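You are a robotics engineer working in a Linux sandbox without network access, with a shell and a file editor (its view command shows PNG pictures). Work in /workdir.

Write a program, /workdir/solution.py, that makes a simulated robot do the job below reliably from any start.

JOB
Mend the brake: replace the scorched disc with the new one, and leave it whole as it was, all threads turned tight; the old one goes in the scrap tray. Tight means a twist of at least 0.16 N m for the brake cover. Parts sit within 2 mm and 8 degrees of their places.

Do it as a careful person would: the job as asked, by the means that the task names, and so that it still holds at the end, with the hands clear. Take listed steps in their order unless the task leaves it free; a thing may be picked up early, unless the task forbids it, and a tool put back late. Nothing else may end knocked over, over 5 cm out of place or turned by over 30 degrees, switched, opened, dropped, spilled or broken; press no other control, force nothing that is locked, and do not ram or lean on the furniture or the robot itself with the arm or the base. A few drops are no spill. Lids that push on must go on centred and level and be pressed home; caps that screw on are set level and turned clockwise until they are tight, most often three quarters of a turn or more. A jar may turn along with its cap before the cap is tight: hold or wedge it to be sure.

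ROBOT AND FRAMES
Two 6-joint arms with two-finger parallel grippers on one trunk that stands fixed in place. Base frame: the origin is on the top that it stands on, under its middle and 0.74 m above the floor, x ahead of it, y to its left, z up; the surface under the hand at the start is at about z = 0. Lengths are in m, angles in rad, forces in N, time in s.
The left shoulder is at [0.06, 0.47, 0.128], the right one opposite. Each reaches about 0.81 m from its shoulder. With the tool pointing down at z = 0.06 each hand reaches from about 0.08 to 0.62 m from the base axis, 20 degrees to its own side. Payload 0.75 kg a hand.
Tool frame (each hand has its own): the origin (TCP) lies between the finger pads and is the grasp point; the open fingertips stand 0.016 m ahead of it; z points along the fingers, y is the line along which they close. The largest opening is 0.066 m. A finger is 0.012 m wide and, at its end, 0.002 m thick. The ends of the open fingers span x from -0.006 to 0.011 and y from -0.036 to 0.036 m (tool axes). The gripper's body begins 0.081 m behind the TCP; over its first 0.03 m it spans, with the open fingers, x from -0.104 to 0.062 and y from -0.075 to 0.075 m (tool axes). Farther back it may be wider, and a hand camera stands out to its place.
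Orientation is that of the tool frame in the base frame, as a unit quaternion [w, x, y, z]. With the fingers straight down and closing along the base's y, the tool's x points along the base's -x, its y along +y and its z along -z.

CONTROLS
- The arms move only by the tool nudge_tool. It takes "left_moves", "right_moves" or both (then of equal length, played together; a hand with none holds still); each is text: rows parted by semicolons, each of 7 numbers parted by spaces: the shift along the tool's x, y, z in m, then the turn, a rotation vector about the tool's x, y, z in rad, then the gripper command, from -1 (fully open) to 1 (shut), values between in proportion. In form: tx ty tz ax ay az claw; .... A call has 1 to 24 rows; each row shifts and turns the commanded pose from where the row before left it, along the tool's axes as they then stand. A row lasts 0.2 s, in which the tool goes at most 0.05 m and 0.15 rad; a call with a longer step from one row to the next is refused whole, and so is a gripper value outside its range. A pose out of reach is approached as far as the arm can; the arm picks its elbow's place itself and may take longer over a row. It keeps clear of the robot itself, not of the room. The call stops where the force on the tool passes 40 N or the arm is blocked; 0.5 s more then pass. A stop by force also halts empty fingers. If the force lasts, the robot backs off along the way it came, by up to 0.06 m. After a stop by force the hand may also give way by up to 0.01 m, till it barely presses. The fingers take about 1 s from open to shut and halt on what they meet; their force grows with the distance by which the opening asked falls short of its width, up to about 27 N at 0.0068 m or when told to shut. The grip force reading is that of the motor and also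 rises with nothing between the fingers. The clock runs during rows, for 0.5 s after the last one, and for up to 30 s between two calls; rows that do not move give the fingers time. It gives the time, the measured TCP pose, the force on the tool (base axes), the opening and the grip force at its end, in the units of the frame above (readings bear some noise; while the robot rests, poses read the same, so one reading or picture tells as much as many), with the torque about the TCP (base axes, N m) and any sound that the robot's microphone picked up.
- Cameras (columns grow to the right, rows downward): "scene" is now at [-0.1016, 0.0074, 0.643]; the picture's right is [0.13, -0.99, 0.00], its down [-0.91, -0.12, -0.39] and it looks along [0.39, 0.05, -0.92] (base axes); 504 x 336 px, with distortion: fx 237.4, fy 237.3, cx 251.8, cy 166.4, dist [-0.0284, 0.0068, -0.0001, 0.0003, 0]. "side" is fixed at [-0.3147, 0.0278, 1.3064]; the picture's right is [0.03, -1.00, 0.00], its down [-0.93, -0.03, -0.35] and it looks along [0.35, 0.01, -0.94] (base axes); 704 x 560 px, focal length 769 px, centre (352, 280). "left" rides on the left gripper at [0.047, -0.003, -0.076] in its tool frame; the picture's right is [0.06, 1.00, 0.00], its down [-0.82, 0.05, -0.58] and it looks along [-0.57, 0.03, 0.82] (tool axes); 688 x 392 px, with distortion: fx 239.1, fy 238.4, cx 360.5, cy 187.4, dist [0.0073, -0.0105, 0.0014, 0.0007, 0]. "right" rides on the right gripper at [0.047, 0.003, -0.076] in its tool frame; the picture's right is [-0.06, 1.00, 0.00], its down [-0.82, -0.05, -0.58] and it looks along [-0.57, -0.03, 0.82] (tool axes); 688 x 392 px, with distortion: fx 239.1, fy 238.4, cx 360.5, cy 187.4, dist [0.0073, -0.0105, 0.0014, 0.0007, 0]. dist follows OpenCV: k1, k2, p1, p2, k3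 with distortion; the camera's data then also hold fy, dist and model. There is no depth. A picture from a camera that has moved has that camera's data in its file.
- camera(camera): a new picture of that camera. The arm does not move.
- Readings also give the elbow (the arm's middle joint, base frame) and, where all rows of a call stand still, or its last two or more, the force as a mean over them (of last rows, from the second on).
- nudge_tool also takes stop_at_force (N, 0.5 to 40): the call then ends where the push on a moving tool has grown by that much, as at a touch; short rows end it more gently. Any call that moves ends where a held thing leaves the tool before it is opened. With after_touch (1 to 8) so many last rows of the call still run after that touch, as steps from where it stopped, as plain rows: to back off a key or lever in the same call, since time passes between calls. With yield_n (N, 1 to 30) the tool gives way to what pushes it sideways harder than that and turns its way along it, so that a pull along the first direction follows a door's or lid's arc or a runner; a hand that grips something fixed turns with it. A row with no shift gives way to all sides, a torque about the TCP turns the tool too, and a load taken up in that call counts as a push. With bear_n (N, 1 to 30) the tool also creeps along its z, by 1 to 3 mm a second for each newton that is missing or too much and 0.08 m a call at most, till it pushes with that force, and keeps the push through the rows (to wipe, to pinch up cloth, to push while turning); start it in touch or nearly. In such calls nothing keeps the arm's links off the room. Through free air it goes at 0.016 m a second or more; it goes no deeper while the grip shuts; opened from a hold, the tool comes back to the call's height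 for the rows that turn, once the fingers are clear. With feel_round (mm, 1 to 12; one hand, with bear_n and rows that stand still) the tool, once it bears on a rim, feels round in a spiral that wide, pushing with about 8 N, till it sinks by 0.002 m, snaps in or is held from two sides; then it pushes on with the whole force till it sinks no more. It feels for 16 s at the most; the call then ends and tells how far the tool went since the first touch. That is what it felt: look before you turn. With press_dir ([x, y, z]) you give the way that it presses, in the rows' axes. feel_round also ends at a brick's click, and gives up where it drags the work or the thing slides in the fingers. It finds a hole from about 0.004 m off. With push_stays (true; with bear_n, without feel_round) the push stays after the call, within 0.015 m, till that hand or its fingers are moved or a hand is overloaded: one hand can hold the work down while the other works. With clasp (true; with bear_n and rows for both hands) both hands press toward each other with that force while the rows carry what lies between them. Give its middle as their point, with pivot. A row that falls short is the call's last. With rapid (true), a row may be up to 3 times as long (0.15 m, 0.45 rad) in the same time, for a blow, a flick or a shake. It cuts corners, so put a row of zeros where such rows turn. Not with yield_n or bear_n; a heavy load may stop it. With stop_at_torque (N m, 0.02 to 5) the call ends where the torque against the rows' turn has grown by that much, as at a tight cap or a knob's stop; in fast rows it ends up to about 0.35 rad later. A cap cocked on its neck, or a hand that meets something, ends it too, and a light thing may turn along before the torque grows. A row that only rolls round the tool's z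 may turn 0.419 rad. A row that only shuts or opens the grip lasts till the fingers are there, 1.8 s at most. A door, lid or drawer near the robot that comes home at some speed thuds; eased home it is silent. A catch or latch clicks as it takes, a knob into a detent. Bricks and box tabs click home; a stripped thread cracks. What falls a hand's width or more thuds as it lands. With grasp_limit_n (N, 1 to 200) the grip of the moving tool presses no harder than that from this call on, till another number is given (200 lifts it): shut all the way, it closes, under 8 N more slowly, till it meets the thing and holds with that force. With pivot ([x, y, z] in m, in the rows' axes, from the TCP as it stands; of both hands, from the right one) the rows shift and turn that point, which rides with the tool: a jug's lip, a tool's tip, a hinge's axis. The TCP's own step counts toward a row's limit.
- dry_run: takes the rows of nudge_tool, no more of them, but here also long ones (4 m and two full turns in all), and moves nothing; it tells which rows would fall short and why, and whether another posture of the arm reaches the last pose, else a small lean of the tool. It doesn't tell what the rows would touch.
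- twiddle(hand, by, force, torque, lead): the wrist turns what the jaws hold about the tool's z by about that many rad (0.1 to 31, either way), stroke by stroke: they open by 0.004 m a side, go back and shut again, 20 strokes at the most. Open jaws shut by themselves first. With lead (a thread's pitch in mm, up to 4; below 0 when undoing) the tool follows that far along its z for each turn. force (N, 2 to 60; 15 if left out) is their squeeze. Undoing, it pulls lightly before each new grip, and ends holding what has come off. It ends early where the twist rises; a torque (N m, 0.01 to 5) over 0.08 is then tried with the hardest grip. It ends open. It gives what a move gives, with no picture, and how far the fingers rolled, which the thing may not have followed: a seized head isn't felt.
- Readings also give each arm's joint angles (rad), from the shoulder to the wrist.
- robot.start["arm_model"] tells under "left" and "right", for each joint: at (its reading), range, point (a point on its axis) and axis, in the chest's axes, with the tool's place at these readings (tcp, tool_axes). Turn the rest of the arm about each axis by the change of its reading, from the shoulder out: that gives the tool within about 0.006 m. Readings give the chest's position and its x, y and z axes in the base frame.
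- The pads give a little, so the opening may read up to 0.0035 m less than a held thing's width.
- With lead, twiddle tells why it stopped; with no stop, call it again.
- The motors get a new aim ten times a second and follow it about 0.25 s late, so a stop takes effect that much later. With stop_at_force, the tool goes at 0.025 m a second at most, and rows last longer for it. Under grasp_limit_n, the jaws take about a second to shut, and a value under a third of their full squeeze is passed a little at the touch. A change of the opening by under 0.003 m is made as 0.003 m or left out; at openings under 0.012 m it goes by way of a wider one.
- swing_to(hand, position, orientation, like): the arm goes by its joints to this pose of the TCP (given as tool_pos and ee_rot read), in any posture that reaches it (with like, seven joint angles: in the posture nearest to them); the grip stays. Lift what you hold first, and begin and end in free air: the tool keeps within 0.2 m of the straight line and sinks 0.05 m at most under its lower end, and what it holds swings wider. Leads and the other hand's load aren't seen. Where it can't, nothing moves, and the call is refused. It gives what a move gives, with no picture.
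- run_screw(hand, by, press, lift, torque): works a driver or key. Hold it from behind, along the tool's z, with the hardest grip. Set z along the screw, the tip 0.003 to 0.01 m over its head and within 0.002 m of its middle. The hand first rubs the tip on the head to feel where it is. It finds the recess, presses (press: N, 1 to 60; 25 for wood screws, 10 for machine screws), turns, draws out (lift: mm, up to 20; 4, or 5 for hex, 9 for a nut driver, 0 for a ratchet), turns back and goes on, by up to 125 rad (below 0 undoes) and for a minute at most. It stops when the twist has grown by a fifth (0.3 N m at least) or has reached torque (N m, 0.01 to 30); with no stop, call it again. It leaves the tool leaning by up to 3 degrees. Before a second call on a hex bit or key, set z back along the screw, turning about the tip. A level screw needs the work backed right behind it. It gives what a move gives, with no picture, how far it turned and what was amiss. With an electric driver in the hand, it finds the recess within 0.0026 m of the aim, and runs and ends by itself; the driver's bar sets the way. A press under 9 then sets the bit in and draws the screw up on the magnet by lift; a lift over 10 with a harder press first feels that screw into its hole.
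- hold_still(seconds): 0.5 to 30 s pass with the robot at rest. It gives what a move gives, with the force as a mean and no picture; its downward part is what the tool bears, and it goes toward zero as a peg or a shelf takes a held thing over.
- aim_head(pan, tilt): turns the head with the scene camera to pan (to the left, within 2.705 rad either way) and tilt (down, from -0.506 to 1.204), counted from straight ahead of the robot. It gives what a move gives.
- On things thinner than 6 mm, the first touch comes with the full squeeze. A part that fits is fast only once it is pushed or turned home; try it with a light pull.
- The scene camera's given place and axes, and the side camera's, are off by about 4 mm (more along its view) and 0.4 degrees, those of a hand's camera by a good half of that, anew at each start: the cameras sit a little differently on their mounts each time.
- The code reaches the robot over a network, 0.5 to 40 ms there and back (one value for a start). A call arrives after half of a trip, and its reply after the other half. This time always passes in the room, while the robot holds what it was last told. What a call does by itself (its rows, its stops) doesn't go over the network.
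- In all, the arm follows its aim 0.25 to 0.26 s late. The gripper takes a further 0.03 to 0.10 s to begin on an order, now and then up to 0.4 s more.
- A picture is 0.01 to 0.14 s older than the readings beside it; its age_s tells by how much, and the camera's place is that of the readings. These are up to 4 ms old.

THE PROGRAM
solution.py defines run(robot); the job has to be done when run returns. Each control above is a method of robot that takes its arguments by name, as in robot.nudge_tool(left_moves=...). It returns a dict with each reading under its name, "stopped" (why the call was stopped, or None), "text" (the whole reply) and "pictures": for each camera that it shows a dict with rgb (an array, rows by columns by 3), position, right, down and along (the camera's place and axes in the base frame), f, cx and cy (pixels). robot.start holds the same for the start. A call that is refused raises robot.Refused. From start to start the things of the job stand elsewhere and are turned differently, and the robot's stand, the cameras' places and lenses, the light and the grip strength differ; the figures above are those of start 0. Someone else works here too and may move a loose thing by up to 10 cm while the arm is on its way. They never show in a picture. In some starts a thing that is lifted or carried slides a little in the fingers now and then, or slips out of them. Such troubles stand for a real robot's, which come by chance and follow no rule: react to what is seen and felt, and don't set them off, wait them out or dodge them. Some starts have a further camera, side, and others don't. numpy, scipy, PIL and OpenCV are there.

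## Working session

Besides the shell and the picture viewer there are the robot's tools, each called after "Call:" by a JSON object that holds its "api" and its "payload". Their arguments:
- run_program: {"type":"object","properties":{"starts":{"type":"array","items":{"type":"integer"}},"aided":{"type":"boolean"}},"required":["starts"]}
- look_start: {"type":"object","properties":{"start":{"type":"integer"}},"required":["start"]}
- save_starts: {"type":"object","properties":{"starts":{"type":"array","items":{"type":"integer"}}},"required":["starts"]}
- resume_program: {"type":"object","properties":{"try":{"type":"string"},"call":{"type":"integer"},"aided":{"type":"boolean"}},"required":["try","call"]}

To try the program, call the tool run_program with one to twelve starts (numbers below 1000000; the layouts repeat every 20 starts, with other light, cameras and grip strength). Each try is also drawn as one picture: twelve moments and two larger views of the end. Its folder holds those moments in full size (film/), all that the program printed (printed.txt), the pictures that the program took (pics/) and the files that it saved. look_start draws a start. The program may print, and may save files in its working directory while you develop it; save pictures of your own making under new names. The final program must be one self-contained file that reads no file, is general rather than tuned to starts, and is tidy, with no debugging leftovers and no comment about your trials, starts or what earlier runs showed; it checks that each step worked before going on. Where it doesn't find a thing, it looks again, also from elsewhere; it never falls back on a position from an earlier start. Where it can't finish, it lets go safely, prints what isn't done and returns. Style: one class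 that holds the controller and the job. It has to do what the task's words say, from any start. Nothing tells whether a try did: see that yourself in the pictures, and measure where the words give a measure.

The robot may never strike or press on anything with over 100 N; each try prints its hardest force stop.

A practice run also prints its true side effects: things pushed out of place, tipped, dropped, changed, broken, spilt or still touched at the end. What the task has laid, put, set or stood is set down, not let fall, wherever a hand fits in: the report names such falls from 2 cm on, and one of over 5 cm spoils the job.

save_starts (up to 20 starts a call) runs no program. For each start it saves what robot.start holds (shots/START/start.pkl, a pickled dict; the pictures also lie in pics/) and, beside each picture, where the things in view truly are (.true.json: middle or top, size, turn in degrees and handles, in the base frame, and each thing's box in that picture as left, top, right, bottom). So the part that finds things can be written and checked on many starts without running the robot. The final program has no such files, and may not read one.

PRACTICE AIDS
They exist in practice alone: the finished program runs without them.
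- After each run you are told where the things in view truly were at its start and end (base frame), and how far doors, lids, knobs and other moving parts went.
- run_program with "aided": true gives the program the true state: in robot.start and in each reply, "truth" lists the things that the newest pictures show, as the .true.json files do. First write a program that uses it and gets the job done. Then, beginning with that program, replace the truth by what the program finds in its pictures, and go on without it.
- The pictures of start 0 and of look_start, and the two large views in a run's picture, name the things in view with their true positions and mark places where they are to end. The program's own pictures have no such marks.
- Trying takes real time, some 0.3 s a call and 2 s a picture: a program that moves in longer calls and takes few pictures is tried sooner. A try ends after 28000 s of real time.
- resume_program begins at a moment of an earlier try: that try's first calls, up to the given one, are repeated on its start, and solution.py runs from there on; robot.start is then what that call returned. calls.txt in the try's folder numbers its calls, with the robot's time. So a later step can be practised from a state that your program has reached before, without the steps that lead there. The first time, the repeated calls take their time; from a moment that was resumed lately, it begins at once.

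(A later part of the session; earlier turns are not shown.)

Call:
{"api": "run_program", "payload": {"starts": [0], "aided": true}}

```text
start 0: the program ran to its end; ended at 406 s after 369 calls; force stops 0; side effects: none; picture: runs/014_start0/film.png
truly, at the start (base frame, m): disc middle [0.059, 0.17, 0.011], turned 77.0 degrees; brake cover middle [0.205, 0.07, 0.086], turned -90.0 degrees; brake tray top [0.136, -0.147, 0.004], turned -105.0 degrees; brake leaflet middle [0.486, 0.053, 0.133], turned -101.0 degrees; scrap tray middle [0.136, -0.147, 0.014], turned -105.0 degrees
truly, at the end (base frame, m): disc middle [0.205, 0.07, 0.072], turned 91.0 degrees; brake cover middle [0.205, 0.07, 0.086], turned 50.0 degrees; scorched disc middle [0.135, -0.145, 0.015], turned -90.0 degrees; brake tray top [0.136, -0.147, 0.004], turned -105.0 degrees; scrap tray middle [0.136, -0.147, 0.014], turned -105.0 degrees; brake leaflet middle [0.486, 0.053, 0.133], turned -101.0 degrees
calls 369 real 269
```

```bash
cd /workdir; wc runs/014_start0/log.txt; grep -n "== take\|== put_on\|== tighten\|== scrap\|== park\|!!" runs/014_start0/log.txt; awk '/== take new disc/{p=1} p' runs/014_start0/log.txt | head -135 | cut -c1-200
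```

```text
  679 12466 60687 runs/014_start0/log.txt
7:   6  == take left cover t=7
154:  89  == park left t=110
179: 103  == take left magnet t=125
209: 119  == park left t=140
238: 136  == take right scorched disc t=156
269: 153  == scrap right t=175
300: 171  == take left new disc t=194
337: 186  == put_on left t=209
390: 215  == take left magnet t=234
419: 228  == put_on left t=248
468: 254  == take left cover t=272
496: 268  == put_on left t=285
546: 295  == tighten left t=308
```

View /workdir/runs/014_start0/film.png

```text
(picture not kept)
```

```bash
cd /workdir; sed -n '337,389p;496,580p' runs/014_start0/log.txt | cut -c1-190 | sed 's/   */ /g'; echo ...; tail -42 runs/014_start0/log.txt | cut -c1-190 | sed 's/   */ /g'
```

```text
 186 == put_on left t=209
 186 == travel left t=209
 187 > l 6 [-73.4 48.1 144.5] tilt[ 0.4 -0.2] yaw -6.0 F [-1.2 4.3 -2. ] Mz 0.05 w 23.7 st [ 0. -0.2 0.1] T(133 118 132 y84.0 t0) 
 188 > l 5 [ -0.3 -3.1 119.4] tilt[ 0.6 -0.4] yaw 0.5 F [-3. 6.4 -1.3] Mz 0.07 w 23.7 st [ 1.4 0.3 0.1] T(205 67 107 y90.0 t1) 
 189 fit new disc s0 0.74 n88 [-0.4 -2.8 97.3] tilt[ 0.5 -0.4] yaw -0.1 T(205 67 107 y90.0 t1)
 189 fit new disc s20 0.80 n105 [-0.4 -2.8 96.7] tilt[ 0.9 -0.2] yaw -0.5 T(205 67 107 y90.0 t1)
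 189 fit brake s6 0.92 n216 [-0.3 0.5 0.2] tilt[ 0. -0.] yaw -0.1 
 189 err [ 6.9 8.4 -1.7] [ 3. 0.8 -1.2] tool [ -0. -3.6 119.2] tilt[ 0.5 -0.4] yaw 0.6 load [-0.1 -3.3 96.4] tilt[ 0.9 -0.2] yaw -0.5 grip [-0.2 0.1 22.8] [-0.4 0.2]
 189 == line_up left t=212
 189 == settle left t=212
 190 > l 2 [ 1.7 -2.5 109.8] tilt[-0.3 0.1] yaw 0.8 F [ 2.4 -6.9 -0.9] Mz -0.05 w 23.7 st [ 0. 0. 0.] T(207 68 97 y90.0 t0) 
 191 > l 2 [ 0.1 -0.6 109.6] tilt[-0.2 -0.1] yaw 1.4 F [ 2.8 -7.2 -0.5] Mz -0.02 w 23.7 st [ 0. 0. 0.] T(205 70 97 y91.0 t0) 
 191 -> True
 192 fit new disc s0 0.81 n95 [ 0.3 -0.4 87. ] tilt[ 0.1 0.1] yaw 0.3 T(205 70 97 y91.0 t0)
 192 fit brake s6 0.93 n208 [ 0.2 -0.6 0.1] tilt[-0. 0.1] yaw 0.1 
 192 err [ 6.8 8.7 -1.8] [ 3.2 0.8 -1.3] tool [ -0. -0.2 109.5] tilt[-0.1 -0.2] yaw 1.3 load [ 0.2 -0.1 86.9] tilt[ 0.1 -0. ] yaw 0.2 grip [-0.1 0.1 22.6] [-0.3 0.2]
 192 == line_up left t=214
 192 == settle left t=214
 193 > l 3 [ -0.8 1.3 100.5] tilt[-0.2 -0.2] yaw 1.0 F [ 0.7 -1.2 2.6] Mz 0.01 w 23.7 st [ 0. 0. 0.] T(205 72 88 y91.0 t0) 
 194 > l 2 [-0.8 1.1 98.9] tilt[-0.2 -0.5] yaw 1.0 F [-0.6 6.3 -1. ] Mz -0.02 w 23.7 st [ 0. 0. 0.] T(205 71 86 y91.0 t1) 
 195 > l 2 [ -0.1 -1. 101. ] tilt[-0.4 -0.1] yaw 1.0 F [ 0.7 0. -4.1] Mz 0.00 w 23.7 st [ 0. 0. 0.] T(205 69 88 y91.0 t0) 
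 196 > l 2 [ -1. -0.5 100.1] tilt[-0.1 -0.1] yaw 1.4 F [ 3.1 -5.8 -1.8] Mz -0.06 w 23.7 st [ 0. 0. 0.] T(204 70 87 y91.0 t0) 
 197 > l 2 [ 0.1 -1.4 103.2] tilt[-0.5 0. ] yaw 1.3 F [-1.1 3.2 -2.6] Mz 0.03 w 23.7 st [ 0. 0. 0.] T(206 69 91 y91.0 t0) 
 198 > l 3 [-0.7 -0.3 98.1] tilt[-0.2 -0.1] yaw 0.7 F [ 0.1 -1.6 1.6] Mz 0.03 w 23.7 st [ 0. 0. 0.] T(205 70 86 y90.0 t0) 
 199 > l 3 [ -0.7 0.8 101.7] tilt[-0. -0.3] yaw 0.9 F [-0.2 -1.5 -3.8] Mz -0.01 w 23.7 st [ 0. 0. 0.] T(204 71 89 y91.0 t0) 
 200 > l 2 [ 0.8 -0.2 100.2] tilt[-0.4 -0.2] yaw 1.0 F [-1.2 4.9 -1.5] Mz 0.00 w 23.7 st [ 0. 0. 0.] T(206 70 88 y91.0 t0) 
 201 > l 2 [ -0.2 0.2 101.7] tilt[-0.1 -0.2] yaw 1.1 F [-0.1 -2.3 -4.2] Mz -0.02 w 23.7 st [ 0. 0. 0.] T(205 70 89 y91.0 t0) 
 201 -> True
 202 fit new disc s0 0.92 n98 [-0.1 0.3 79.5] tilt[-0.2 -0.2] yaw 0.1 T(205 70 89 y91.0 t0)
 202 fit brake s6 0.94 n214 [ 0.1 0.2 0.4] tilt[ 0. -0.] yaw 0.0 
 202 err [ 6.7 8.6 -2.2] [ 3.1 0.8 -1.3] tool [ -0.4 0. 101.3] tilt[-0.1 -0.1] yaw 1.0 load [-0.2 0.1 79.2] tilt[-0.2 -0.1] yaw 0.0 grip [-0.1 0.1 22.1] [ 0. 0.]
 202 == lower left t=223
 203 > l 2 [-0.7 -0.6 97.3] tilt[-0. -0.] yaw 1.0 F [-0.5 -0.6 1.3] Mz 0.04 w 23.7 st [ 0. 0. 0.] T(205 70 85 y91.0 t0) 
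 204 > l 2 [-0.9 0. 93.8] tilt[-0. -0.] yaw 1.0 F [ 0.4 -1. 2.5] Mz 0.03 w 23.7 st [ 0. 0. 0.] T(205 70 82 y91.0 t0) 
 205 > l 2 [-0.8 -0.5 89.3] tilt[-0. -0.] yaw 1.0 F [ 0.3 -1. 1.6] Mz 0.02 w 23.7 st [ 0. 0. 0.] T(205 70 77 y91.0 t0) 
 206 > l 2 [-0.9 -0.2 85.7] tilt[-0. 0.1] yaw 1.0 F [ 0.1 0. 1.6] Mz 0.04 w 23.7 st [ 0. 0. 0.] T(205 70 73 y91.0 t0) 
 207 > l 2 [-0.7 -0.6 83.6] tilt[-0. 0.1] yaw 1.0 F [-1.1 -1. 11.6] Mz 0.05 w 23.7 st [ 0. 0. 0.] T(205 70 72 y91.0 t0) 
 208 > l 2 [-0.7 -0.5 83.6] tilt[-0.1 0.4] yaw 0.9 F [-0.8 -1. 13.2] Mz 0.00 w 23.7 st [ 0. 0. 0.] T(205 70 72 y91.0 t0) 
 209 > l 2 [-0.7 -0.5 83.5] tilt[-0.3 0.7] yaw 1.0 F [-2. 0.7 16.9] Mz 0.02 w 23.7 st [-0.1 0.3 -3.4] T(205 70 72 y91.0 t0) 
 209 -> True
 210 fit new disc s0 0.91 n94 [-0.4 -0.6 61.7] tilt[-0.5 0.3] yaw 0.1 T(205 70 72 y91.0 t0)
 210 fit brake s6 0.93 n197 [-0.3 -0.2 -0.2] tilt[ 0.1 0. ] yaw 0.1 
 210 err [ 6.8 8.8 -1.9] [ 3.1 0.7 -1.4] tool [-0.5 -0.3 83.8] tilt[-0.3 0.6] yaw 0.9 load [-0.2 -0.4 61.9] tilt[-0.6 0.3] yaw -0.0 grip [-0.2 0.2 21.9] [ 0.3 -0.4]
 210 == let_go left t=230
 211 > l 2 [-0.4 -0.2 84. ] tilt[-0.3 0.8] yaw 0.8 F [ 0.8 -4.1 3.6] Mz 0.02 w 23.7 st [ 0. 0. 0.] 
 212 > l 1 [ 0. -1.1 83.9] tilt[-0.3 1.1] yaw 0.7 F [ 0.7 -3.9 1.1] Mz 0.06 w 33.9 st [ 0. 0. 0.] 
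 213 > l 5 [ 0.3 -0.4 110. ] tilt[-0.3 0.9] yaw 0.9 F [-1. -0.2 -3.1] Mz 0.00 w 33.9 st [ 0. 0. 0.] 
 214 > l 1 [ 0.2 -0.4 111.3] tilt[-0.3 0.9] yaw 0.9 F [-0.3 -0.1 -3.2] Mz 0.04 w 47.7 st [ 0.2 -0.5 1.9] 
 215 fit brake s6 0.89 n263 [ 0. 0.2 0.5] tilt[ 0. -0.] yaw -0.2 
 215 err [ 6.7 8.6 -2.4] [ 3.1 0.7 -1.3] tool [ 0.1 -0.6 110.8] tilt[-0.4 0.9] yaw 1.1
 215 == sight_seated new disc t=234
 215 fit new disc s9 0.96 n181 [-0.1 -0.3 61.3] tilt[-0. 0.] yaw 0.1 T(205 70 72 y91.0 t0)
 215 -> True
 268 == put_on left t=285
 268 == travel left t=285
 269 > l 6 [ -0.1 59.8 201.6] tilt[-0.3 -0.2] yaw 1.1 F [-2.1 5.2 -3.1] Mz -0.03 w 42.6 st [-0.2 0.5 2. ] T(203 130 164 y53.0 t1) 
 270 > l 4 [ 1. -2.8 176.6] tilt[ 0.2 -0.3] yaw -0.1 F [-1.4 5.9 -3.2] Mz -0.05 w 42.6 st [-0.1 0.4 3.5] T(205 67 139 y52.0 t1) 
 271 fit cover s0 1.00 n64 [ 0.1 -1.8 106.4] tilt[-0.1 -0.9] yaw -127.9 T(205 67 139 y52.0 t1)
 271 fit brake s6 0.97 n124 [-0. -0.1 -0.6] tilt[ 0. 0.2] yaw -0.1 
 271 err [ 6.6 8.8 -1.5] [ 3.1 0.9 -1.2] tool [ 1. -3.2 177.2] tilt[ 0.2 -0.4] yaw -0.0 load [ 0.1 -2. 107. ] tilt[-0.1 -1. ] yaw -127.9 grip [ 0.7 0.7 70.2] [ 0.3 -0.6]
 271 == line_up left t=288
 271 == settle left t=288
 272 > l 2 [ 1.4 -3.2 170.3] tilt[ 0.2 0.7] yaw -0.1 F [ 1. -7.3 0.2] Mz 0.08 w 42.6 st [ 0. 0. 0.] T(205 66 132 y51.0 t0) 
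 273 > l 2 [ 3. 1.1 171.7] tilt[ 0.3 0.5] yaw -0.1 F [ 2.3 -6.4 0.7] Mz 0.01 w 42.6 st [ 0. 0. 0.] T(207 71 133 y51.0 t0) 
 274 > l 2 [ 3. 0.9 171.3] tilt[ 0.2 0.6] yaw -0.1 F [ 1.9 -5.8 -0.2] Mz -0.05 w 42.6 st [ 0. 0. 0.] T(207 71 133 y51.0 t0) 
 275 > l 2 [ 1.9 -0. 171.4] tilt[ 0.2 0.8] yaw 0.0 F [-1. 4.1 -2.3] Mz -0.07 w 42.6 st [ 0. 0. 0.] T(206 69 133 y52.0 t0) 
 275 -> True
 276 fit cover s0 1.00 n63 [ 1. -0.3 101.2] tilt[-0.2 0.2] yaw -127.8 T(206 69 133 y52.0 t0)
 276 fit brake s6 0.98 n125 [ 0.2 0.1 0.3] tilt[-0. 0.1] yaw 0.0 
 276 err [ 6.5 8.4 -1.8] [ 3.2 0.9 -1.3] tool [ 1.8 -0.4 171.1] tilt[ 0.2 0.7] yaw -0.0 load [ 0.9 -0.6 100.8] tilt[-0.2 0.2] yaw -127.9 grip [ 0.7 0.7 70.3] [ 0.3 -0.6]
 276 == line_up left t=292
 276 == settle left t=292
 277 > l 4 [ 0.1 -1. 145.4] tilt[ 0.4 0.4] yaw 0.1 F [ 0.3 -0.5 2.7] Mz -0.09 w 42.6 st [ 0. 0. 0.] T(204 69 107 y52.0 t0) 
 278 > l 2 [ -0.5 -0.2 144.6] tilt[ 0.4 0.5] yaw 0.1 F [ 2.5 -7.6 0.1] Mz 0.01 w 42.6 st [ 0. 0. 0.] T(203 70 106 y52.0 t0) 
 279 > l 2 [ -0.4 0.1 146.5] tilt[ 0.4 0.4] yaw -0.0 F [-0.7 0.7 -4.1] Mz 0.06 w 42.6 st [ 0. 0. 0.] T(203 70 108 y52.0 t0) 
 280 > l 2 [ 1.4 1.8 145.4] tilt[ 0.4 0.4] yaw 0.2 F [ 1.5 -5.7 0.7] Mz 0.01 w 42.6 st [ 0. 0. 0.] T(205 72 107 y52.0 t0) 
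 281 > l 2 [ 1.7 1.2 146.2] tilt[ 0.3 0.4] yaw 0.1 F [-0.7 4.7 -1. ] Mz 0.05 w 42.6 st [ 0. 0. 0.] T(206 71 108 y52.0 t0) 
 282 > l 2 [ 1.7 -0.3 146.4] tilt[ 0.3 0.5] yaw -0.0 F [-0.9 5.9 -2.7] Mz -0.03 w 42.6 st [ 0. 0. 0.] T(206 70 108 y52.0 t0) 
 283 > l 2 [ 0.9 0.4 146.4] tilt[ 0.3 0.7] yaw -0.0 F [ 2.7 -8. -0.7] Mz 0.02 w 42.6 st [ 0. 0. 0.] T(205 71 108 y52.0 t0) 
 283 -> True
 284 fit cover s0 1.00 n63 [-0.2 0.2 76.2] tilt[-0. 0.2] yaw -127.9 T(205 71 108 y52.0 t0)
 284 fit brake s6 0.97 n123 [-0.1 -0.2 0.1] tilt[ 0.1 0. ] yaw 0.0 
 284 err [ 6.5 8.5 -1.9] [ 3.2 0.8 -1.3] tool [ 0.8 0.6 146.3] tilt[ 0.2 0.7] yaw -0.0 load [-0.2 0.4 76. ] tilt[-0.1 0.1] yaw -127.9 grip [ 0.7 0.7 70.2] [ 0.3 -0.6]
 284 == lower left t=299
 285 > l 2 [ 1.2 1.5 142.4] tilt[ 0. 0.7] yaw -0.0 F [-0.2 -0.9 1. ] Mz -0.03 w 42.6 st [ 0. 0. 0.] T(206 72 104 y52.0 t0) 
 286 > l 2 [ 1.1 0.4 135.8] tilt[ 0.5 0.1] yaw -0.0 F [-1.2 6.2 -1.9] Mz 0.03 w 42.6 st [ 0. 0. 0.] T(205 71 98 y52.0 t1) 
 287 > l 2 [ 0.9 -0.2 129. ] tilt[ 0.6 -0.1] yaw -0.0 F [-0.1 0.1 4.7] Mz 0.01 w 42.6 st [ 0. 0. 0.] T(205 70 91 y52.0 t0) 
 288 > l 2 [ 0.9 -0.1 128.9] tilt[ 0.6 0.1] yaw -0.0 F [-1.3 2.1 11.4] Mz -0.03 w 42.6 st [ 0. 0. 0.] T(205 70 91 y52.0 t0) 
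 289 > l 2 [ 0.8 -0.2 128.9] tilt[ 0.6 0.1] yaw -0.0 F [-0.8 1.1 16.3] Mz -0.05 w 42.6 st [ 0. -0.1 -2.9] T(205 70 91 y52.0 t0) 
 289 -> True
 290 fit cover s0 1.00 n65 [-0.4 -0. 58.5] tilt[ 0.1 -0.2] yaw -127.9 T(205 70 91 y52.0 t0)
 290 fit brake s6 0.95 n133 [-0.4 -0.2 -0.1] tilt[ 0.1 0. ] yaw -0.0 
 290 err [ 6.7 8.7 -1.8] [ 3.2 0.8 -1.2] tool [ 1.1 -0.1 129. ] tilt[ 0.5 0.1] yaw -0.0 load [-0.1 0.1 58.6] tilt[ 0. -0.3] yaw -127.9 grip [ 0.5 0.4 70.4] [ 0.5 -0.4]
 290 == let_go left t=304
 291 > l 2 [ 1.2 -0. 129.1] tilt[ 0.4 0.1] yaw -0.0 F [ 1.5 -1.6 0.2] Mz -0.03 w 42.6 st [ 0. 0. 0.] 
 292 > l 1 [ 1.3 -0.2 129.2] tilt[ 0.4 0.2] yaw -0.0 F [ 0.7 -1.1 0.2] Mz -0.04 w 52.5 st [ 0. 0. 0.] 
 293 > l 5 [ 2. -1.5 157.2] tilt[ 0.5 -0.1] yaw -0.0 F [ 0.1 0.2 -3.1] Mz -0.03 w 52.5 st [ 0. 0. 0.] 
 294 > l 1 [ 2.2 -1.5 157.6] tilt[ 0.4 -0.1] yaw -0.0 F [ 0.1 -0.3 -2.7] Mz -0.01 w 65.7 st [ 0.3 -0.8 4. ] 
 295 fit brake s6 0.98 n161 [ 0.6 0.5 -0.1] tilt[-0.1 -0.1] yaw 0.0 
 295 err [ 6.4 8.4 -1.7] [ 3.1 0.9 -1.3] tool [ 1.9 -1.8 157.7] tilt[ 0.5 -0. ] yaw -0.1
 295 == sight_seated cover t=308
 295 fit cover s9 1.00 n81 [-0. 0. 58.6] tilt[ 0. 0.] yaw 0.0 T(205 70 91 y52.0 t0)
 295 -> True
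 295 == tighten left t=308
 295 == stroke left t=308
 295 -> (np.float64(-4.100000000000008), np.float64(1.649999999999972))
 295 == grasp_on_brake left cover t=308
 296 > l 1 [ 1.8 -2. 158.1] tilt[ 0.5 0.1] yaw -0.1 F [ 0.4 -0.2 -2.4] Mz 0.02 w 65.7 st [ 0.3 -0.8 4. ] 
 296 == travel left t=309
 297 > l 8 [ 3.4 -0.7 194.2] tilt[-0.2 0.4] yaw 47.2 F [ 0.4 -0.2 -3.6] Mz -0.08 w 65.7 st [ 0.2 -0.5 4.1] 
 298 > l 8 [ -0.3 -0.4 166.2] tilt[-0.3 0.5] yaw 94.3 F [-0.1 -1.1 1.5] Mz -0.04 w 65.7 st [-2. -1.5 4. ] 
 299 fit brake s6 0.96 n125 [-1.5 0.2 -0.2] tilt[ 0.4 -0.1] yaw -0.1 
 299 err [ 6.8 8.5 -1.5] [ 3.1 0.5 -1.2] tool [ 0.1 -0.3 166.4] tilt[-0.7 0.6] yaw 94.4
 299 == settle left t=313
 300 > l 3 [ -1.3 -0.4 149.9] tilt[ 0.1 -0.3] yaw 94.5 F [ 0.5 -1.2 2.1] Mz 0.02 w 65.7 st [ 0. 0. 0.] 
 300 -> True
 301 fit brake s6 0.95 n93 [ 0.2 0. -0.2] tilt[ 0. -0.] yaw -0.0 
 301 err [ 6.5 8.5 -1.3] [ 3. 0.5 -1.2] tool [ -1.5 -0.4 150.1] tilt[ 0. -0.3] yaw 94.5
 301 == sight_seated cover t=315
 301 fit cover s9 1.00 n94 [ 0. -0. 59.] tilt[ 0. -0.] yaw 0.0 T(205 70 91 y52.0 t0)
 301 -> True
 301 == close_on left cover t=315
 301 == settle left t=315
 302 > l 3 [ -0.9 -1.5 125.3] tilt[ 0. -0.1] yaw 94.3 F [-0.7 -1.4 1.8] Mz 0.05 w 65.7 st [ 0. 0. 0.] 
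 303 > l 2 [ -0.5 1. 126. ] tilt[ 0.1 -0.4] yaw 94.2 F [ 0.8 -5.8 0.2] Mz 0.07 w 65.7 st [ 0. 0. 0.] 
 304 > l 2 [ -0.5 0.5 126.5] tilt[ 0.1 -0. ] yaw 94.0 F [ 1.9 -5.7 -0.2] Mz 0.05 w 65.7 st [ 0. 0. 0.] 
 304 -> True
 305 > l 1 [ -0. 0. 126.6] tilt[-0. 0.3] yaw 94.0 F [ 1.4 -6.5 0. ] Mz 0.04 w 42.9 st [ 0. 0. 0.] 
 306 > l 2 [ -0.1 0. 126.5] tilt[-0.1 0.4] yaw 94.0 F [ 0.4 -3.2 12.3] Mz 0.01 w 42.9 st [ 0. 0. 0.] T(205 70 91 y52.0 t0) 
 307 > l 24 [ -0.1 -0.1 125.1] tilt[ 0.2 0.5] yaw -177.8 F [-0.1 -3. 9.7] Mz 0.09 w 42.9 st [ 0. -0. -2.9] T(205 70 90 y140.0 t0) 
 308 > l 5 [ -0. 0. 124.8] tilt[ 0.2 0.5] yaw 125.6 F [-0.8 0.8 4.8] Mz 0.10 w 42.9 st [ 0. -0. -2.9] T(205 70 89 y84.0 t0) 
 308 == let_go left t=327
 309 > l 2 [ 0.1 0. 124.9] tilt[ 0.1 0.4] yaw 124.9 F [ 1.1 -3.5 1.2] Mz -0.01 w 42.9 st [ 0. 0. 0.] 
 310 > l 1 [ -0.1 1.4 125. ] tilt[ 0.2 -0. ] yaw 124.9 F [ 0.7 -1.1 -1.6] Mz 0.06 w 52.8 st [ 0. 0. 0.] 
 311 > l 5 [ 0.3 1.6 153.7] tilt[ 0.1 -0.1] yaw 124.7 F [-0.1 0.2 -3.1] Mz 0.08 w 52.8 st [ 0. 0. 0.] 
 312 > l 1 [ 0.6 1.5 154. ] tilt[ 0.1 -0.1] yaw 124.7 F [-0.2 -0.3 -3.2] Mz -0.05 w 65.7 st [-0.3 -0.1 0. ] 
 313 > l 15 [ -0.2 -0.2 158.6] tilt[ 0. 0.9] yaw 93.5 F [ 1.4 -4.5 -1.3] Mz -0.04 w 65.7 st [-0.3 -0.1 0. ] 
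 313 == grasp_on_brake left cover t=335
...
 346 > l 5 [ -0.1 0.9 152.1] tilt[ 0. -0.2] yaw 124.8 F [ 0.5 0.5 -3.2] Mz -0.02 w 52.8 st [ 0. 0. 0.] 
 347 > l 1 [ 0.2 0.8 152.5] tilt[-0.1 -0.2] yaw 124.9 F [ 0.4 -0.2 -2.6] Mz -0.03 w 65.7 st [ 0. -0. 0.] 
 348 > l 15 [ 0.1 -1.2 154.6] tilt[-0. 0.4] yaw 93.3 F [ 1.4 -3.3 -0.7] Mz -0.05 w 65.7 st [-0. -0. 0.] 
 348 == grasp_on_brake left cover t=384
 349 > l 1 [ 0.1 -1.2 154.7] tilt[-0. 0.4] yaw 93.8 F [ 0.5 -2.5 -1.4] Mz -0.06 w 65.7 st [-0. -0. 0.] 
 349 == travel left t=385
 350 > l 2 [ 0.6 1. 161.5] tilt[-0. -0.2] yaw 94.6 F [ 0.6 0.2 -3. ] Mz -0.05 w 65.7 st [-0. -0. 0.] 
 351 > l 2 [ -0. -0.4 161.8] tilt[ 0. 0.2] yaw 94.6 F [ 0.3 -0.5 -1.7] Mz -0.02 w 65.7 st [ 0. -0.1 0.1] 
 352 fit brake s6 0.99 n226 [ 0. 0.3 0.4] tilt[-0. -0.] yaw 0.1 
 352 err [ 6.6 8.6 -1.9] [ 2.9 0.4 -1.3] tool [ -0. -0.7 161.4] tilt[ 0. 0.2] yaw 94.5
 352 == settle left t=387
 353 > l 3 [ -0. 0.5 146.2] tilt[ 0.1 -0.4] yaw 94.4 F [-0.2 -0.4 3. ] Mz 0.02 w 65.7 st [ 0. 0. 0.] 
 353 -> True
 354 fit brake s6 0.97 n201 [ 0.3 -0.1 -0. ] tilt[-0.1 -0. ] yaw -0.1 
 354 err [ 6.5 8.8 -1.9] [ 2.9 0.5 -1.2] tool [ -0.1 0.7 146.2] tilt[ 0.1 -0.4] yaw 94.5
 354 == sight_seated cover t=388
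 354 fit cover s9 1.00 n94 [-0. 0. 54.2] tilt[ 0. 0.] yaw 0.0 T(205 70 87 y144.0 t0)
 354 -> True
 354 == close_on left cover t=388
 354 == settle left t=388
 355 > l 3 [ -0.3 0.6 118.2] tilt[ 0.1 -0.4] yaw 94.5 F [ 0.3 -0.4 1.8] Mz 0.00 w 65.7 st [ 0. 0. 0.] 
 356 > l 3 [ 0.2 0.6 121. ] tilt[-0. -0.1] yaw 94.5 F [ 1.1 0. -2.5] Mz 0.00 w 65.7 st [ 0. 0. 0.] 
 356 -> True
 357 > l 1 [ -0. 0.3 121.2] tilt[-0.1 -0. ] yaw 94.5 F [ 0.3 -0.3 -1.9] Mz 0.01 w 42.6 st [ 0. 0. 0.] 
 358 > l 2 [ -0.1 0.3 121. ] tilt[-0.1 0.3] yaw 94.5 F [ 0.5 -2.2 13.3] Mz 0.08 w 42.6 st [ 0. 0. 0.] T(205 70 87 y144.0 t0) 
 359 > l 24 [ 0.4 0.2 120.5] tilt[-0.2 0.4] yaw 0.5 F [ 1.5 -0.3 0.4] Mz -0.37 w 42.3 st [ 0. -0. -2.8] T(205 70 86 y57.0 t0) stopped in row 10 (left hand): the torque grew by t
 360 > l 1 [ 0.4 0.2 120.5] tilt[-0.2 0.4] yaw 0.4 F [-1.1 0.6 0.4] Mz 0.40 w 42.3 st [ 0. -0. -2.8] T(205 70 86 y56.0 t0) 
 361 > l 1 [ 0.4 0.1 120.5] tilt[-0.2 0.4] yaw -2.0 F [-0.9 2.2 0.2] Mz 0.33 w 42.3 st [ 0. -0. -2.8] T(205 70 86 y54.0 t0) 
 362 > l 1 [ 0.4 0.1 120.5] tilt[-0.2 0.3] yaw -4.2 F [-0.1 1.2 -0.3] Mz 0.37 w 42.3 st [ 0. -0. -2.8] T(205 70 86 y52.0 t0) 
 363 > l 1 [ 0.4 0.1 120.5] tilt[-0.2 0.3] yaw -5.9 F [-0.4 -0.1 0.3] Mz 0.69 w 42.3 st [ 0. -0. -2.8] T(205 70 86 y50.0 t0) 
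 363 == let_go left t=399
 364 > l 2 [ 0.5 0.2 120.6] tilt[-0. 0.3] yaw -6.0 F [ 0.1 -1.5 -9.3] Mz 0.64 w 42.3 st [ 0. 0. 0.] 
 365 > l 1 [ 0.6 0.1 122.7] tilt[ 0. 0.4] yaw -7.4 F [-0.1 0. -4.9] Mz 0.07 w 52.5 st [ 0. 0. 0.] 
 366 > l 5 [ 0.6 -0. 158.3] tilt[-0.4 1.4] yaw -7.5 F [-0.1 -1.5 -2.5] Mz -0.01 w 52.5 st [ 0. 0. 0.] 
 367 > l 1 [ 0.9 -0.1 158.7] tilt[-0.5 1.4] yaw -7.5 F [ 0.1 -0.7 -2.6] Mz -0.02 w 66.0 st [ 0. 0. 0.] 
 368 fit brake s6 0.98 n246 [ 0.8 -0.3 0.3] tilt[-0.3 0.2] yaw 0.0 
 368 err [ 6.4 8.5 -2.2] [ 3.1 0.7 -1.2] tool [ 0.8 -0.4 158.4] tilt[-0.2 1.2] yaw -7.6
 368 == sight_seated cover t=403
 368 fit cover s9 1.00 n90 [-0. 0. 53.7] tilt[-0. 0.] yaw -0.0 T(205 70 86 y50.0 t0)
 368 -> True
 368 == travel left t=403
 369 > l 11 [-35.4 259.7 222.7] tilt[-0.2 2.6] yaw -0.6 F [ 0.1 -4.3 0.9] Mz -0.01 w 66.0 st [ 0. 0. 0.] 
```

Call:
{"api": "run_program", "payload": {"starts": [1,2,3,4,5,6,7,8,9,10,11,12], "aided": true}}

```text
start 1: the program ran to its end; ended at 313 s after 295 calls; force stops 0; side effects: brake magnet is still touched; picture: runs/015_start1/film.png
truly, at the start (base frame, m): disc middle [0.292, 0.144, 0.011], turned 61.0 degrees; brake cover middle [0.255, 0.02, 0.086], turned -90.0 degrees; brake tray top [0.158, -0.181, 0.004], turned -115.0 degrees; brake leaflet middle [0.518, 0.121, 0.133], turned -84.0 degrees; scrap tray middle [0.158, -0.181, 0.014], turned -115.0 degrees
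truly, at the end (base frame, m): disc middle [0.255, 0.02, 0.072], turned 0.0 degrees; brake magnet middle [0.255, 0.021, 0.105], turned -102.0 degrees; brake cover middle [0.181, 0.196, 0.032], turned 60.0 degrees; scorched disc middle [0.158, -0.179, 0.015], turned -84.0 degrees; brake tray top [0.158, -0.181, 0.004], turned -115.0 degrees; scrap tray middle [0.158, -0.181, 0.014], turned -115.0 degrees; brake leaflet middle [0.518, 0.121, 0.133], turned -84.0 degrees
Traceback (most recent call last):
  File "/workdir/dev/debug.py", line 70, in guarded
    try: f()
         ~^^
  File "/workdir/dev/job.py", line 1147, in mend
    self.do(*step)
    ~~~~~~~^^^^^^^
  File "/workdir/dev/job.py", line 1142, in do
    put(arm)
    ~~~^^^^^
  File "/workdir/dev/debug.py", line 81, in f
    r=base(s,*a,**k)
  File "/workdir/dev/job.py", line 1079, in put_on
    raise RuntimeError(f"the {item.name} doesn't go down into its place")
RuntimeError: the magnet doesn't go down into its place

calls 295 real 257

start 2: the program ran to its end; ended at 156 s after 133 calls; force stops 1, the hardest at 41 N; side effects: brake magnet is still touched; picture: runs/015_start2/film.png
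truly, at the start (base frame, m): disc middle [0.146, 0.113, 0.011], turned -116.0 degrees; brake cover middle [0.255, 0.02, 0.086], turned -90.0 degrees; brake tray top [0.17, -0.147, 0.004], turned -91.0 degrees; brake leaflet middle [0.43, 0.125, 0.133], turned -83.0 degrees; scrap tray middle [0.17, -0.147, 0.014], turned -91.0 degrees
truly, at the end (base frame, m): disc middle [0.146, 0.113, 0.011], turned -116.0 degrees; brake magnet middle [0.063, 0.216, 0.014], turned -89.0 degrees; brake cover middle [0.204, 0.237, 0.032], turned 58.0 degrees; scorched disc middle [0.255, 0.02, 0.072], turned -90.0 degrees; brake tray top [0.17, -0.147, 0.004], turned -91.0 degrees; scrap tray middle [0.17, -0.147, 0.014], turned -91.0 degrees; brake leaflet middle [0.43, 0.125, 0.133], turned -83.0 degrees
 f
    r=base(s,*a,**k)
  File "/workdir/dev/job.py", line 645, in lower
    self.move(arm, goal)
    ~~~~~~~~~^^^^^^^^^^^
  File "/workdir/dev/job.py", line 609, in move
    self.shift_joints(arm, wanted - arm.play, pace)
    ~~~~~~~~~~~~~~~~~^^^^^^^^^^^^^^^^^^^^^^^^^^^^^^
  File "/workdir/dev/job.py", line 599, in shift_joints
    raise RuntimeError(f"the {arm.name} arm was stopped: {stopped}")
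RuntimeError: the left arm was stopped: stopped in row 2 (left hand): the force on the tool passed its limit at 41 N (the readings are from after the stop); the commanded pose is now the measured one

calls 133 real 131

start 3: the program ran to its end; ended at 165 s after 135 calls; force stops 0; side effects: none; picture: runs/015_start3/film.png
truly, at the start (base frame, m): disc middle [0.262, 0.269, 0.011], turned -150.0 degrees; brake cover middle [0.205, 0.07, 0.086], turned -90.0 degrees; brake tray top [0.162, -0.138, 0.004], turned -76.0 degrees; brake leaflet middle [0.468, 0.037, 0.133], turned -96.0 degrees; scrap tray middle [0.162, -0.138, 0.014], turned -76.0 degrees
truly, at the end (base frame, m): disc middle [0.262, 0.269, 0.011], turned -150.0 degrees; brake magnet middle [0.023, 0.161, 0.014], turned -91.0 degrees; brake cover middle [0.143, 0.242, 0.032], turned 54.0 degrees; scorched disc middle [0.205, 0.07, 0.072], turned -90.0 degrees; brake tray top [0.162, -0.138, 0.004], turned -76.0 degrees; scrap tray middle [0.162, -0.138, 0.014], turned -76.0 degrees; brake leaflet middle [0.468, 0.037, 0.133], turned -96.0 degrees
~^^^^^^^^^^^^^^^^^^^^^^^^^^^^^^^^^^^^^^^^^^^^^^^^^^^^^^^
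  File "/workdir/dev/debug.py", line 81, in f
    r=base(s,*a,**k)
  File "/workdir/dev/job.py", line 943, in grasp_on_brake
    self.go_to_brake(arm, item.pose[2, 3] + item.hold + 0.04, yaw)
    ~~~~~~~~~~~~~~~~^^^^^^^^^^^^^^^^^^^^^^^^^^^^^^^^^^^^^^^^^^^^^^
  File "/workdir/dev/job.py", line 898, in go_to_brake
    return self.sight_brake(arm)
           ~~~~~~~~~~~~~~~~^^^^^
  File "/workdir/dev/job.py", line 780, in sight_brake
    raise RuntimeError("the brake isn't seen where it was")
RuntimeError: the brake isn't seen where it was

calls 135 real 137

start 4: the program ran to its end; ended at 410 s after 355 calls; force stops 0; side effects: none; picture: runs/015_start4/film.png
truly, at the start (base frame, m): disc middle [0.199, 0.181, 0.011], turned 51.0 degrees; brake cover middle [0.205, -0.03, 0.086], turned -90.0 degrees; brake tray top [0.097, -0.163, 0.004], turned -112.0 degrees; brake leaflet middle [0.422, -0.032, 0.133], turned -91.0 degrees; scrap tray middle [0.097, -0.163, 0.014], turned -112.0 degrees
truly, at the end (base frame, m): disc middle [0.205, -0.03, 0.072], turned 90.0 degrees; brake magnet middle [0.204, -0.03, 0.079], turned -90.0 degrees; brake cover middle [0.205, -0.03, 0.086], turned -78.0 degrees; scorched disc middle [0.095, -0.162, 0.015], turned -91.0 degrees; brake tray top [0.097, -0.163, 0.004], turned -112.0 degrees; scrap tray middle [0.097, -0.163, 0.014], turned -112.0 degrees; brake leaflet middle [0.422, -0.032, 0.133], turned -91.0 degrees
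calls 355 real 300

start 5: the program ran to its end; ended at 13 s after 9 calls; force stops 0; side effects: none; picture: runs/015_start5/film.png
truly, at the start (base frame, m): disc middle [0.155, 0.197, 0.011], turned -177.0 degrees; brake cover middle [0.155, -0.03, 0.086], turned -90.0 degrees; brake tray top [0.201, -0.293, 0.004], turned -89.0 degrees; brake leaflet middle [0.428, 0.029, 0.133], turned -103.0 degrees; scrap tray middle [0.201, -0.293, 0.014], turned -89.0 degrees
truly, at the end (base frame, m): disc middle [0.155, 0.197, 0.011], turned -177.0 degrees; brake cover middle [0.155, -0.03, 0.086], turned -90.0 degrees; brake tray top [0.201, -0.293, 0.004], turned -89.0 degrees; brake leaflet middle [0.428, 0.029, 0.133], turned -103.0 degrees; scrap tray middle [0.201, -0.293, 0.014], turned -89.0 degrees
over, low)
    ~~~~~~~~~~~~~~~~~~~^^^^^^^^^^^^^^^^^^^^^^
  File "/workdir/dev/debug.py", line 81, in f
    r=base(s,*a,**k)
  File "/workdir/dev/job.py", line 943, in grasp_on_brake
    self.go_to_brake(arm, item.pose[2, 3] + item.hold + 0.04, yaw)
    ~~~~~~~~~~~~~~~~^^^^^^^^^^^^^^^^^^^^^^^^^^^^^^^^^^^^^^^^^^^^^^
  File "/workdir/dev/job.py", line 898, in go_to_brake
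    return self.sight_brake(arm)
           ~~~~~~~~~~~~~~~~^^^^^
  File "/workdir/dev/job.py", line 780, in sight_brake
    raise RuntimeError("the brake isn't seen where it was")
RuntimeError: the brake isn't seen where it was

calls 9 real 17

start 6: the program ran to its end; ended at 153 s after 127 calls; force stops 1, the hardest at 46 N; side effects: brake magnet is still touched; picture: runs/015_start6/film.png
truly, at the start (base frame, m): disc middle [0.221, 0.19, 0.011], turned 70.0 degrees; brake cover middle [0.155, 0.02, 0.086], turned -90.0 degrees; brake tray top [0.175, -0.239, 0.004], turned -95.0 degrees; brake leaflet middle [0.398, -0.015, 0.133], turned -84.0 degrees; scrap tray middle [0.175, -0.239, 0.014], turned -95.0 degrees
truly, at the end (base frame, m): disc middle [0.221, 0.19, 0.011], turned 70.0 degrees; brake magnet middle [0.176, 0.296, 0.014], turned -90.0 degrees; brake cover middle [0.095, 0.196, 0.032], turned 71.0 degrees; scorched disc middle [0.155, 0.02, 0.072], turned -90.0 degrees; brake tray top [0.175, -0.239, 0.004], turned -95.0 degrees; scrap tray middle [0.175, -0.239, 0.014], turned -95.0 degrees; brake leaflet middle [0.398, -0.015, 0.133], turned -84.0 degrees
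 f
    r=base(s,*a,**k)
  File "/workdir/dev/job.py", line 645, in lower
    self.move(arm, goal)
    ~~~~~~~~~^^^^^^^^^^^
  File "/workdir/dev/job.py", line 609, in move
    self.shift_joints(arm, wanted - arm.play, pace)
    ~~~~~~~~~~~~~~~~~^^^^^^^^^^^^^^^^^^^^^^^^^^^^^^
  File "/workdir/dev/job.py", line 599, in shift_joints
    raise RuntimeError(f"the {arm.name} arm was stopped: {stopped}")
RuntimeError: the left arm was stopped: stopped in row 2 (left hand): the force on the tool passed its limit at 46 N (the readings are from after the stop); the commanded pose is now the measured one

calls 127 real 124

start 7: the program ran to its end; ended at 205 s after 181 calls; force stops 0; side effects: none; picture: runs/015_start7/film.png
truly, at the start (base frame, m): disc middle [0.098, 0.172, 0.011], turned -104.0 degrees; brake cover middle [0.205, 0.07, 0.086], turned -90.0 degrees; brake tray top [0.126, -0.131, 0.004], turned -59.0 degrees; brake leaflet middle [0.461, 0.024, 0.133], turned -87.0 degrees; scrap tray middle [0.126, -0.131, 0.014], turned -59.0 degrees
truly, at the end (base frame, m): disc middle [0.097, 0.172, 0.011], turned -107.0 degrees; brake magnet middle [0.301, 0.351, 0.014], turned -88.0 degrees; brake cover middle [0.201, 0.256, 0.032], turned 54.0 degrees; scorched disc middle [0.125, -0.131, 0.015], turned -88.0 degrees; brake tray top [0.126, -0.13, 0.004], turned -59.0 degrees; scrap tray middle [0.126, -0.13, 0.014], turned -59.0 degrees; brake leaflet middle [0.461, 0.024, 0.133], turned -87.0 degrees
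~~~^^^^^^^^^^^^^^^^^^^^^^^^^^^^^^^^^^^^^^^^^^^^^^^^^^
  File "/workdir/dev/job.py", line 609, in move
    self.shift_joints(arm, wanted - arm.play, pace)
    ~~~~~~~~~~~~~~~~~^^^^^^^^^^^^^^^^^^^^^^^^^^^^^^
  File "/workdir/dev/job.py", line 592, in shift_joints
    stopped = self.send(arm, rows + [np.zeros(6)])
  File "/workdir/dev/debug.py", line 53, in send
    try: return super().send(arm,rows,**o)
                ~~~~~~~~~~~~^^^^^^^^^^^^^^
  File "/workdir/dev/job.py", line 582, in send
    raise RuntimeError(f"the {item.name} left the fingers")
RuntimeError: the new disc left the fingers

calls 181 real 148

start 8: the program ran to its end; ended at 417 s after 354 calls; force stops 0; side effects: none; picture: runs/015_start8/film.png
truly, at the start (base frame, m): disc middle [0.176, 0.234, 0.011], turned -4.0 degrees; brake cover middle [0.155, 0.02, 0.086], turned -90.0 degrees; brake tray top [0.084, -0.242, 0.004], turned -57.0 degrees; brake leaflet middle [0.377, 0.027, 0.133], turned -75.0 degrees; scrap tray middle [0.084, -0.242, 0.014], turned -57.0 degrees
truly, at the end (base frame, m): disc middle [0.155, 0.02, 0.072], turned -179.0 degrees; brake cover middle [0.155, 0.02, 0.086], turned 51.0 degrees; scorched disc middle [0.081, -0.244, 0.015], turned -90.0 degrees; brake tray top [0.084, -0.241, 0.004], turned -57.0 degrees; scrap tray middle [0.084, -0.241, 0.014], turned -57.0 degrees; brake leaflet middle [0.377, 0.027, 0.133], turned -75.0 degrees
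calls 354 real 288

start 9: the program ran to its end; ended at 398 s after 360 calls; force stops 0; side effects: none; picture: runs/015_start9/film.png
truly, at the start (base frame, m): disc middle [0.058, 0.1, 0.011], turned 77.0 degrees; brake cover middle [0.255, 0.02, 0.086], turned -90.0 degrees; brake tray top [0.178, -0.182, 0.004], turned -108.0 degrees; brake leaflet middle [0.521, 0.043, 0.133], turned -91.0 degrees; scrap tray middle [0.178, -0.182, 0.014], turned -108.0 degrees
truly, at the end (base frame, m): disc middle [0.255, 0.02, 0.072], turned -1.0 degrees; brake cover middle [0.255, 0.02, 0.086], turned 41.0 degrees; scorched disc middle [0.18, -0.179, 0.015], turned -91.0 degrees; brake tray top [0.179, -0.182, 0.004], turned -108.0 degrees; scrap tray middle [0.179, -0.182, 0.014], turned -108.0 degrees
calls 360 real 286

start 10: the program ran to its end; ended at 455 s after 408 calls; force stops 0; side effects: none; picture: runs/015_start10/film.png
truly, at the start (base frame, m): disc middle [0.096, 0.128, 0.011], turned 81.0 degrees; brake cover middle [0.155, -0.03, 0.086], turned -90.0 degrees; brake tray top [0.037, -0.155, 0.004], turned -64.0 degrees; brake leaflet middle [0.418, -0.041, 0.133], turned -102.0 degrees; scrap tray middle [0.037, -0.155, 0.014], turned -64.0 degrees
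truly, at the end (base frame, m): disc middle [0.155, -0.03, 0.072], turned 90.0 degrees; brake magnet middle [0.155, -0.03, 0.079], turned 90.0 degrees; brake cover middle [0.155, -0.03, 0.086], turned -115.0 degrees; scorched disc middle [0.036, -0.155, 0.015], turned -90.0 degrees; brake tray top [0.037, -0.153, 0.004], turned -64.0 degrees; scrap tray middle [0.037, -0.153, 0.014], turned -64.0 degrees; brake leaflet middle [0.418, -0.041, 0.133], turned -102.0 degrees
calls 408 real 320

start 11: the program ran to its end; ended at 133 s after 108 calls; force stops 0; side effects: none; picture: runs/015_start11/film.png
truly, at the start (base frame, m): disc middle [0.198, 0.188, 0.011], turned 125.0 degrees; brake cover middle [0.255, 0.02, 0.086], turned -90.0 degrees; brake tray top [0.145, -0.199, 0.004], turned -56.0 degrees; brake leaflet middle [0.497, 0.004, 0.133], turned -87.0 degrees; scrap tray middle [0.145, -0.199, 0.014], turned -56.0 degrees
truly, at the end (base frame, m): disc middle [0.198, 0.188, 0.011], turned 125.0 degrees; brake magnet middle [0.256, 0.02, 0.079], turned -90.0 degrees; brake cover middle [0.308, 0.184, 0.032], turned 51.0 degrees; scorched disc middle [0.255, 0.02, 0.072], turned -90.0 degrees; brake tray top [0.145, -0.199, 0.004], turned -56.0 degrees; brake leaflet middle [0.497, 0.004, 0.133], turned -87.0 degrees; scrap tray middle [0.145, -0.199, 0.014], turned -56.0 degrees
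~~~~~^^^^^^^^^^^^^^^^^^^^^^^^^^^^^^^^^^^^^^^^^^^^^^^^^^
  File "/workdir/dev/job.py", line 609, in move
    self.shift_joints(arm, wanted - arm.play, pace)
    ~~~~~~~~~~~~~~~~~^^^^^^^^^^^^^^^^^^^^^^^^^^^^^^
  File "/workdir/dev/job.py", line 592, in shift_joints
    stopped = self.send(arm, rows + [np.zeros(6)])
  File "/workdir/dev/debug.py", line 53, in send
    try: return super().send(arm,rows,**o)
                ~~~~~~~~~~~~^^^^^^^^^^^^^^
  File "/workdir/dev/job.py", line 582, in send
    raise RuntimeError(f"the {item.name} left the fingers")
RuntimeError: the magnet left the fingers

calls 108 real 105

start 12: the program ran to its end; ended at 143 s after 119 calls; force stops 1, the hardest at 44 N; side effects: brake magnet is still touched; picture: runs/015_start12/film.png
truly, at the start (base frame, m): disc middle [0.132, 0.186, 0.011], turned -137.0 degrees; brake cover middle [0.155, 0.07, 0.086], turned -90.0 degrees; brake tray top [0.123, -0.126, 0.004], turned -106.0 degrees; brake leaflet middle [0.404, 0.147, 0.133], turned -84.0 degrees; scrap tray middle [0.123, -0.126, 0.014], turned -106.0 degrees
truly, at the end (base frame, m): disc middle [0.132, 0.186, 0.011], turned -137.0 degrees; brake magnet middle [0.178, 0.302, 0.014], turned -90.0 degrees; brake cover middle [0.023, 0.244, 0.032], turned 72.0 degrees; scorched disc middle [0.155, 0.07, 0.072], turned -90.0 degrees; brake tray top [0.123, -0.126, 0.004], turned -106.0 degrees; brake leaflet middle [0.404, 0.147, 0.133], turned -84.0 degrees; scrap tray middle [0.123, -0.126, 0.014], turned -106.0 degrees
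 f
    r=base(s,*a,**k)
  File "/workdir/dev/job.py", line 645, in lower
    self.move(arm, goal)
    ~~~~~~~~~^^^^^^^^^^^
  File "/workdir/dev/job.py", line 609, in move
    self.shift_joints(arm, wanted - arm.play, pace)
    ~~~~~~~~~~~~~~~~~^^^^^^^^^^^^^^^^^^^^^^^^^^^^^^
  File "/workdir/dev/job.py", line 599, in shift_joints
    raise RuntimeError(f"the {arm.name} arm was stopped: {stopped}")
RuntimeError: the left arm was stopped: stopped in row 2 (left hand): the force on the tool passed its limit at 44 N (the readings are from after the stop); the commanded pose is now the measured one

calls 119 real 113
```

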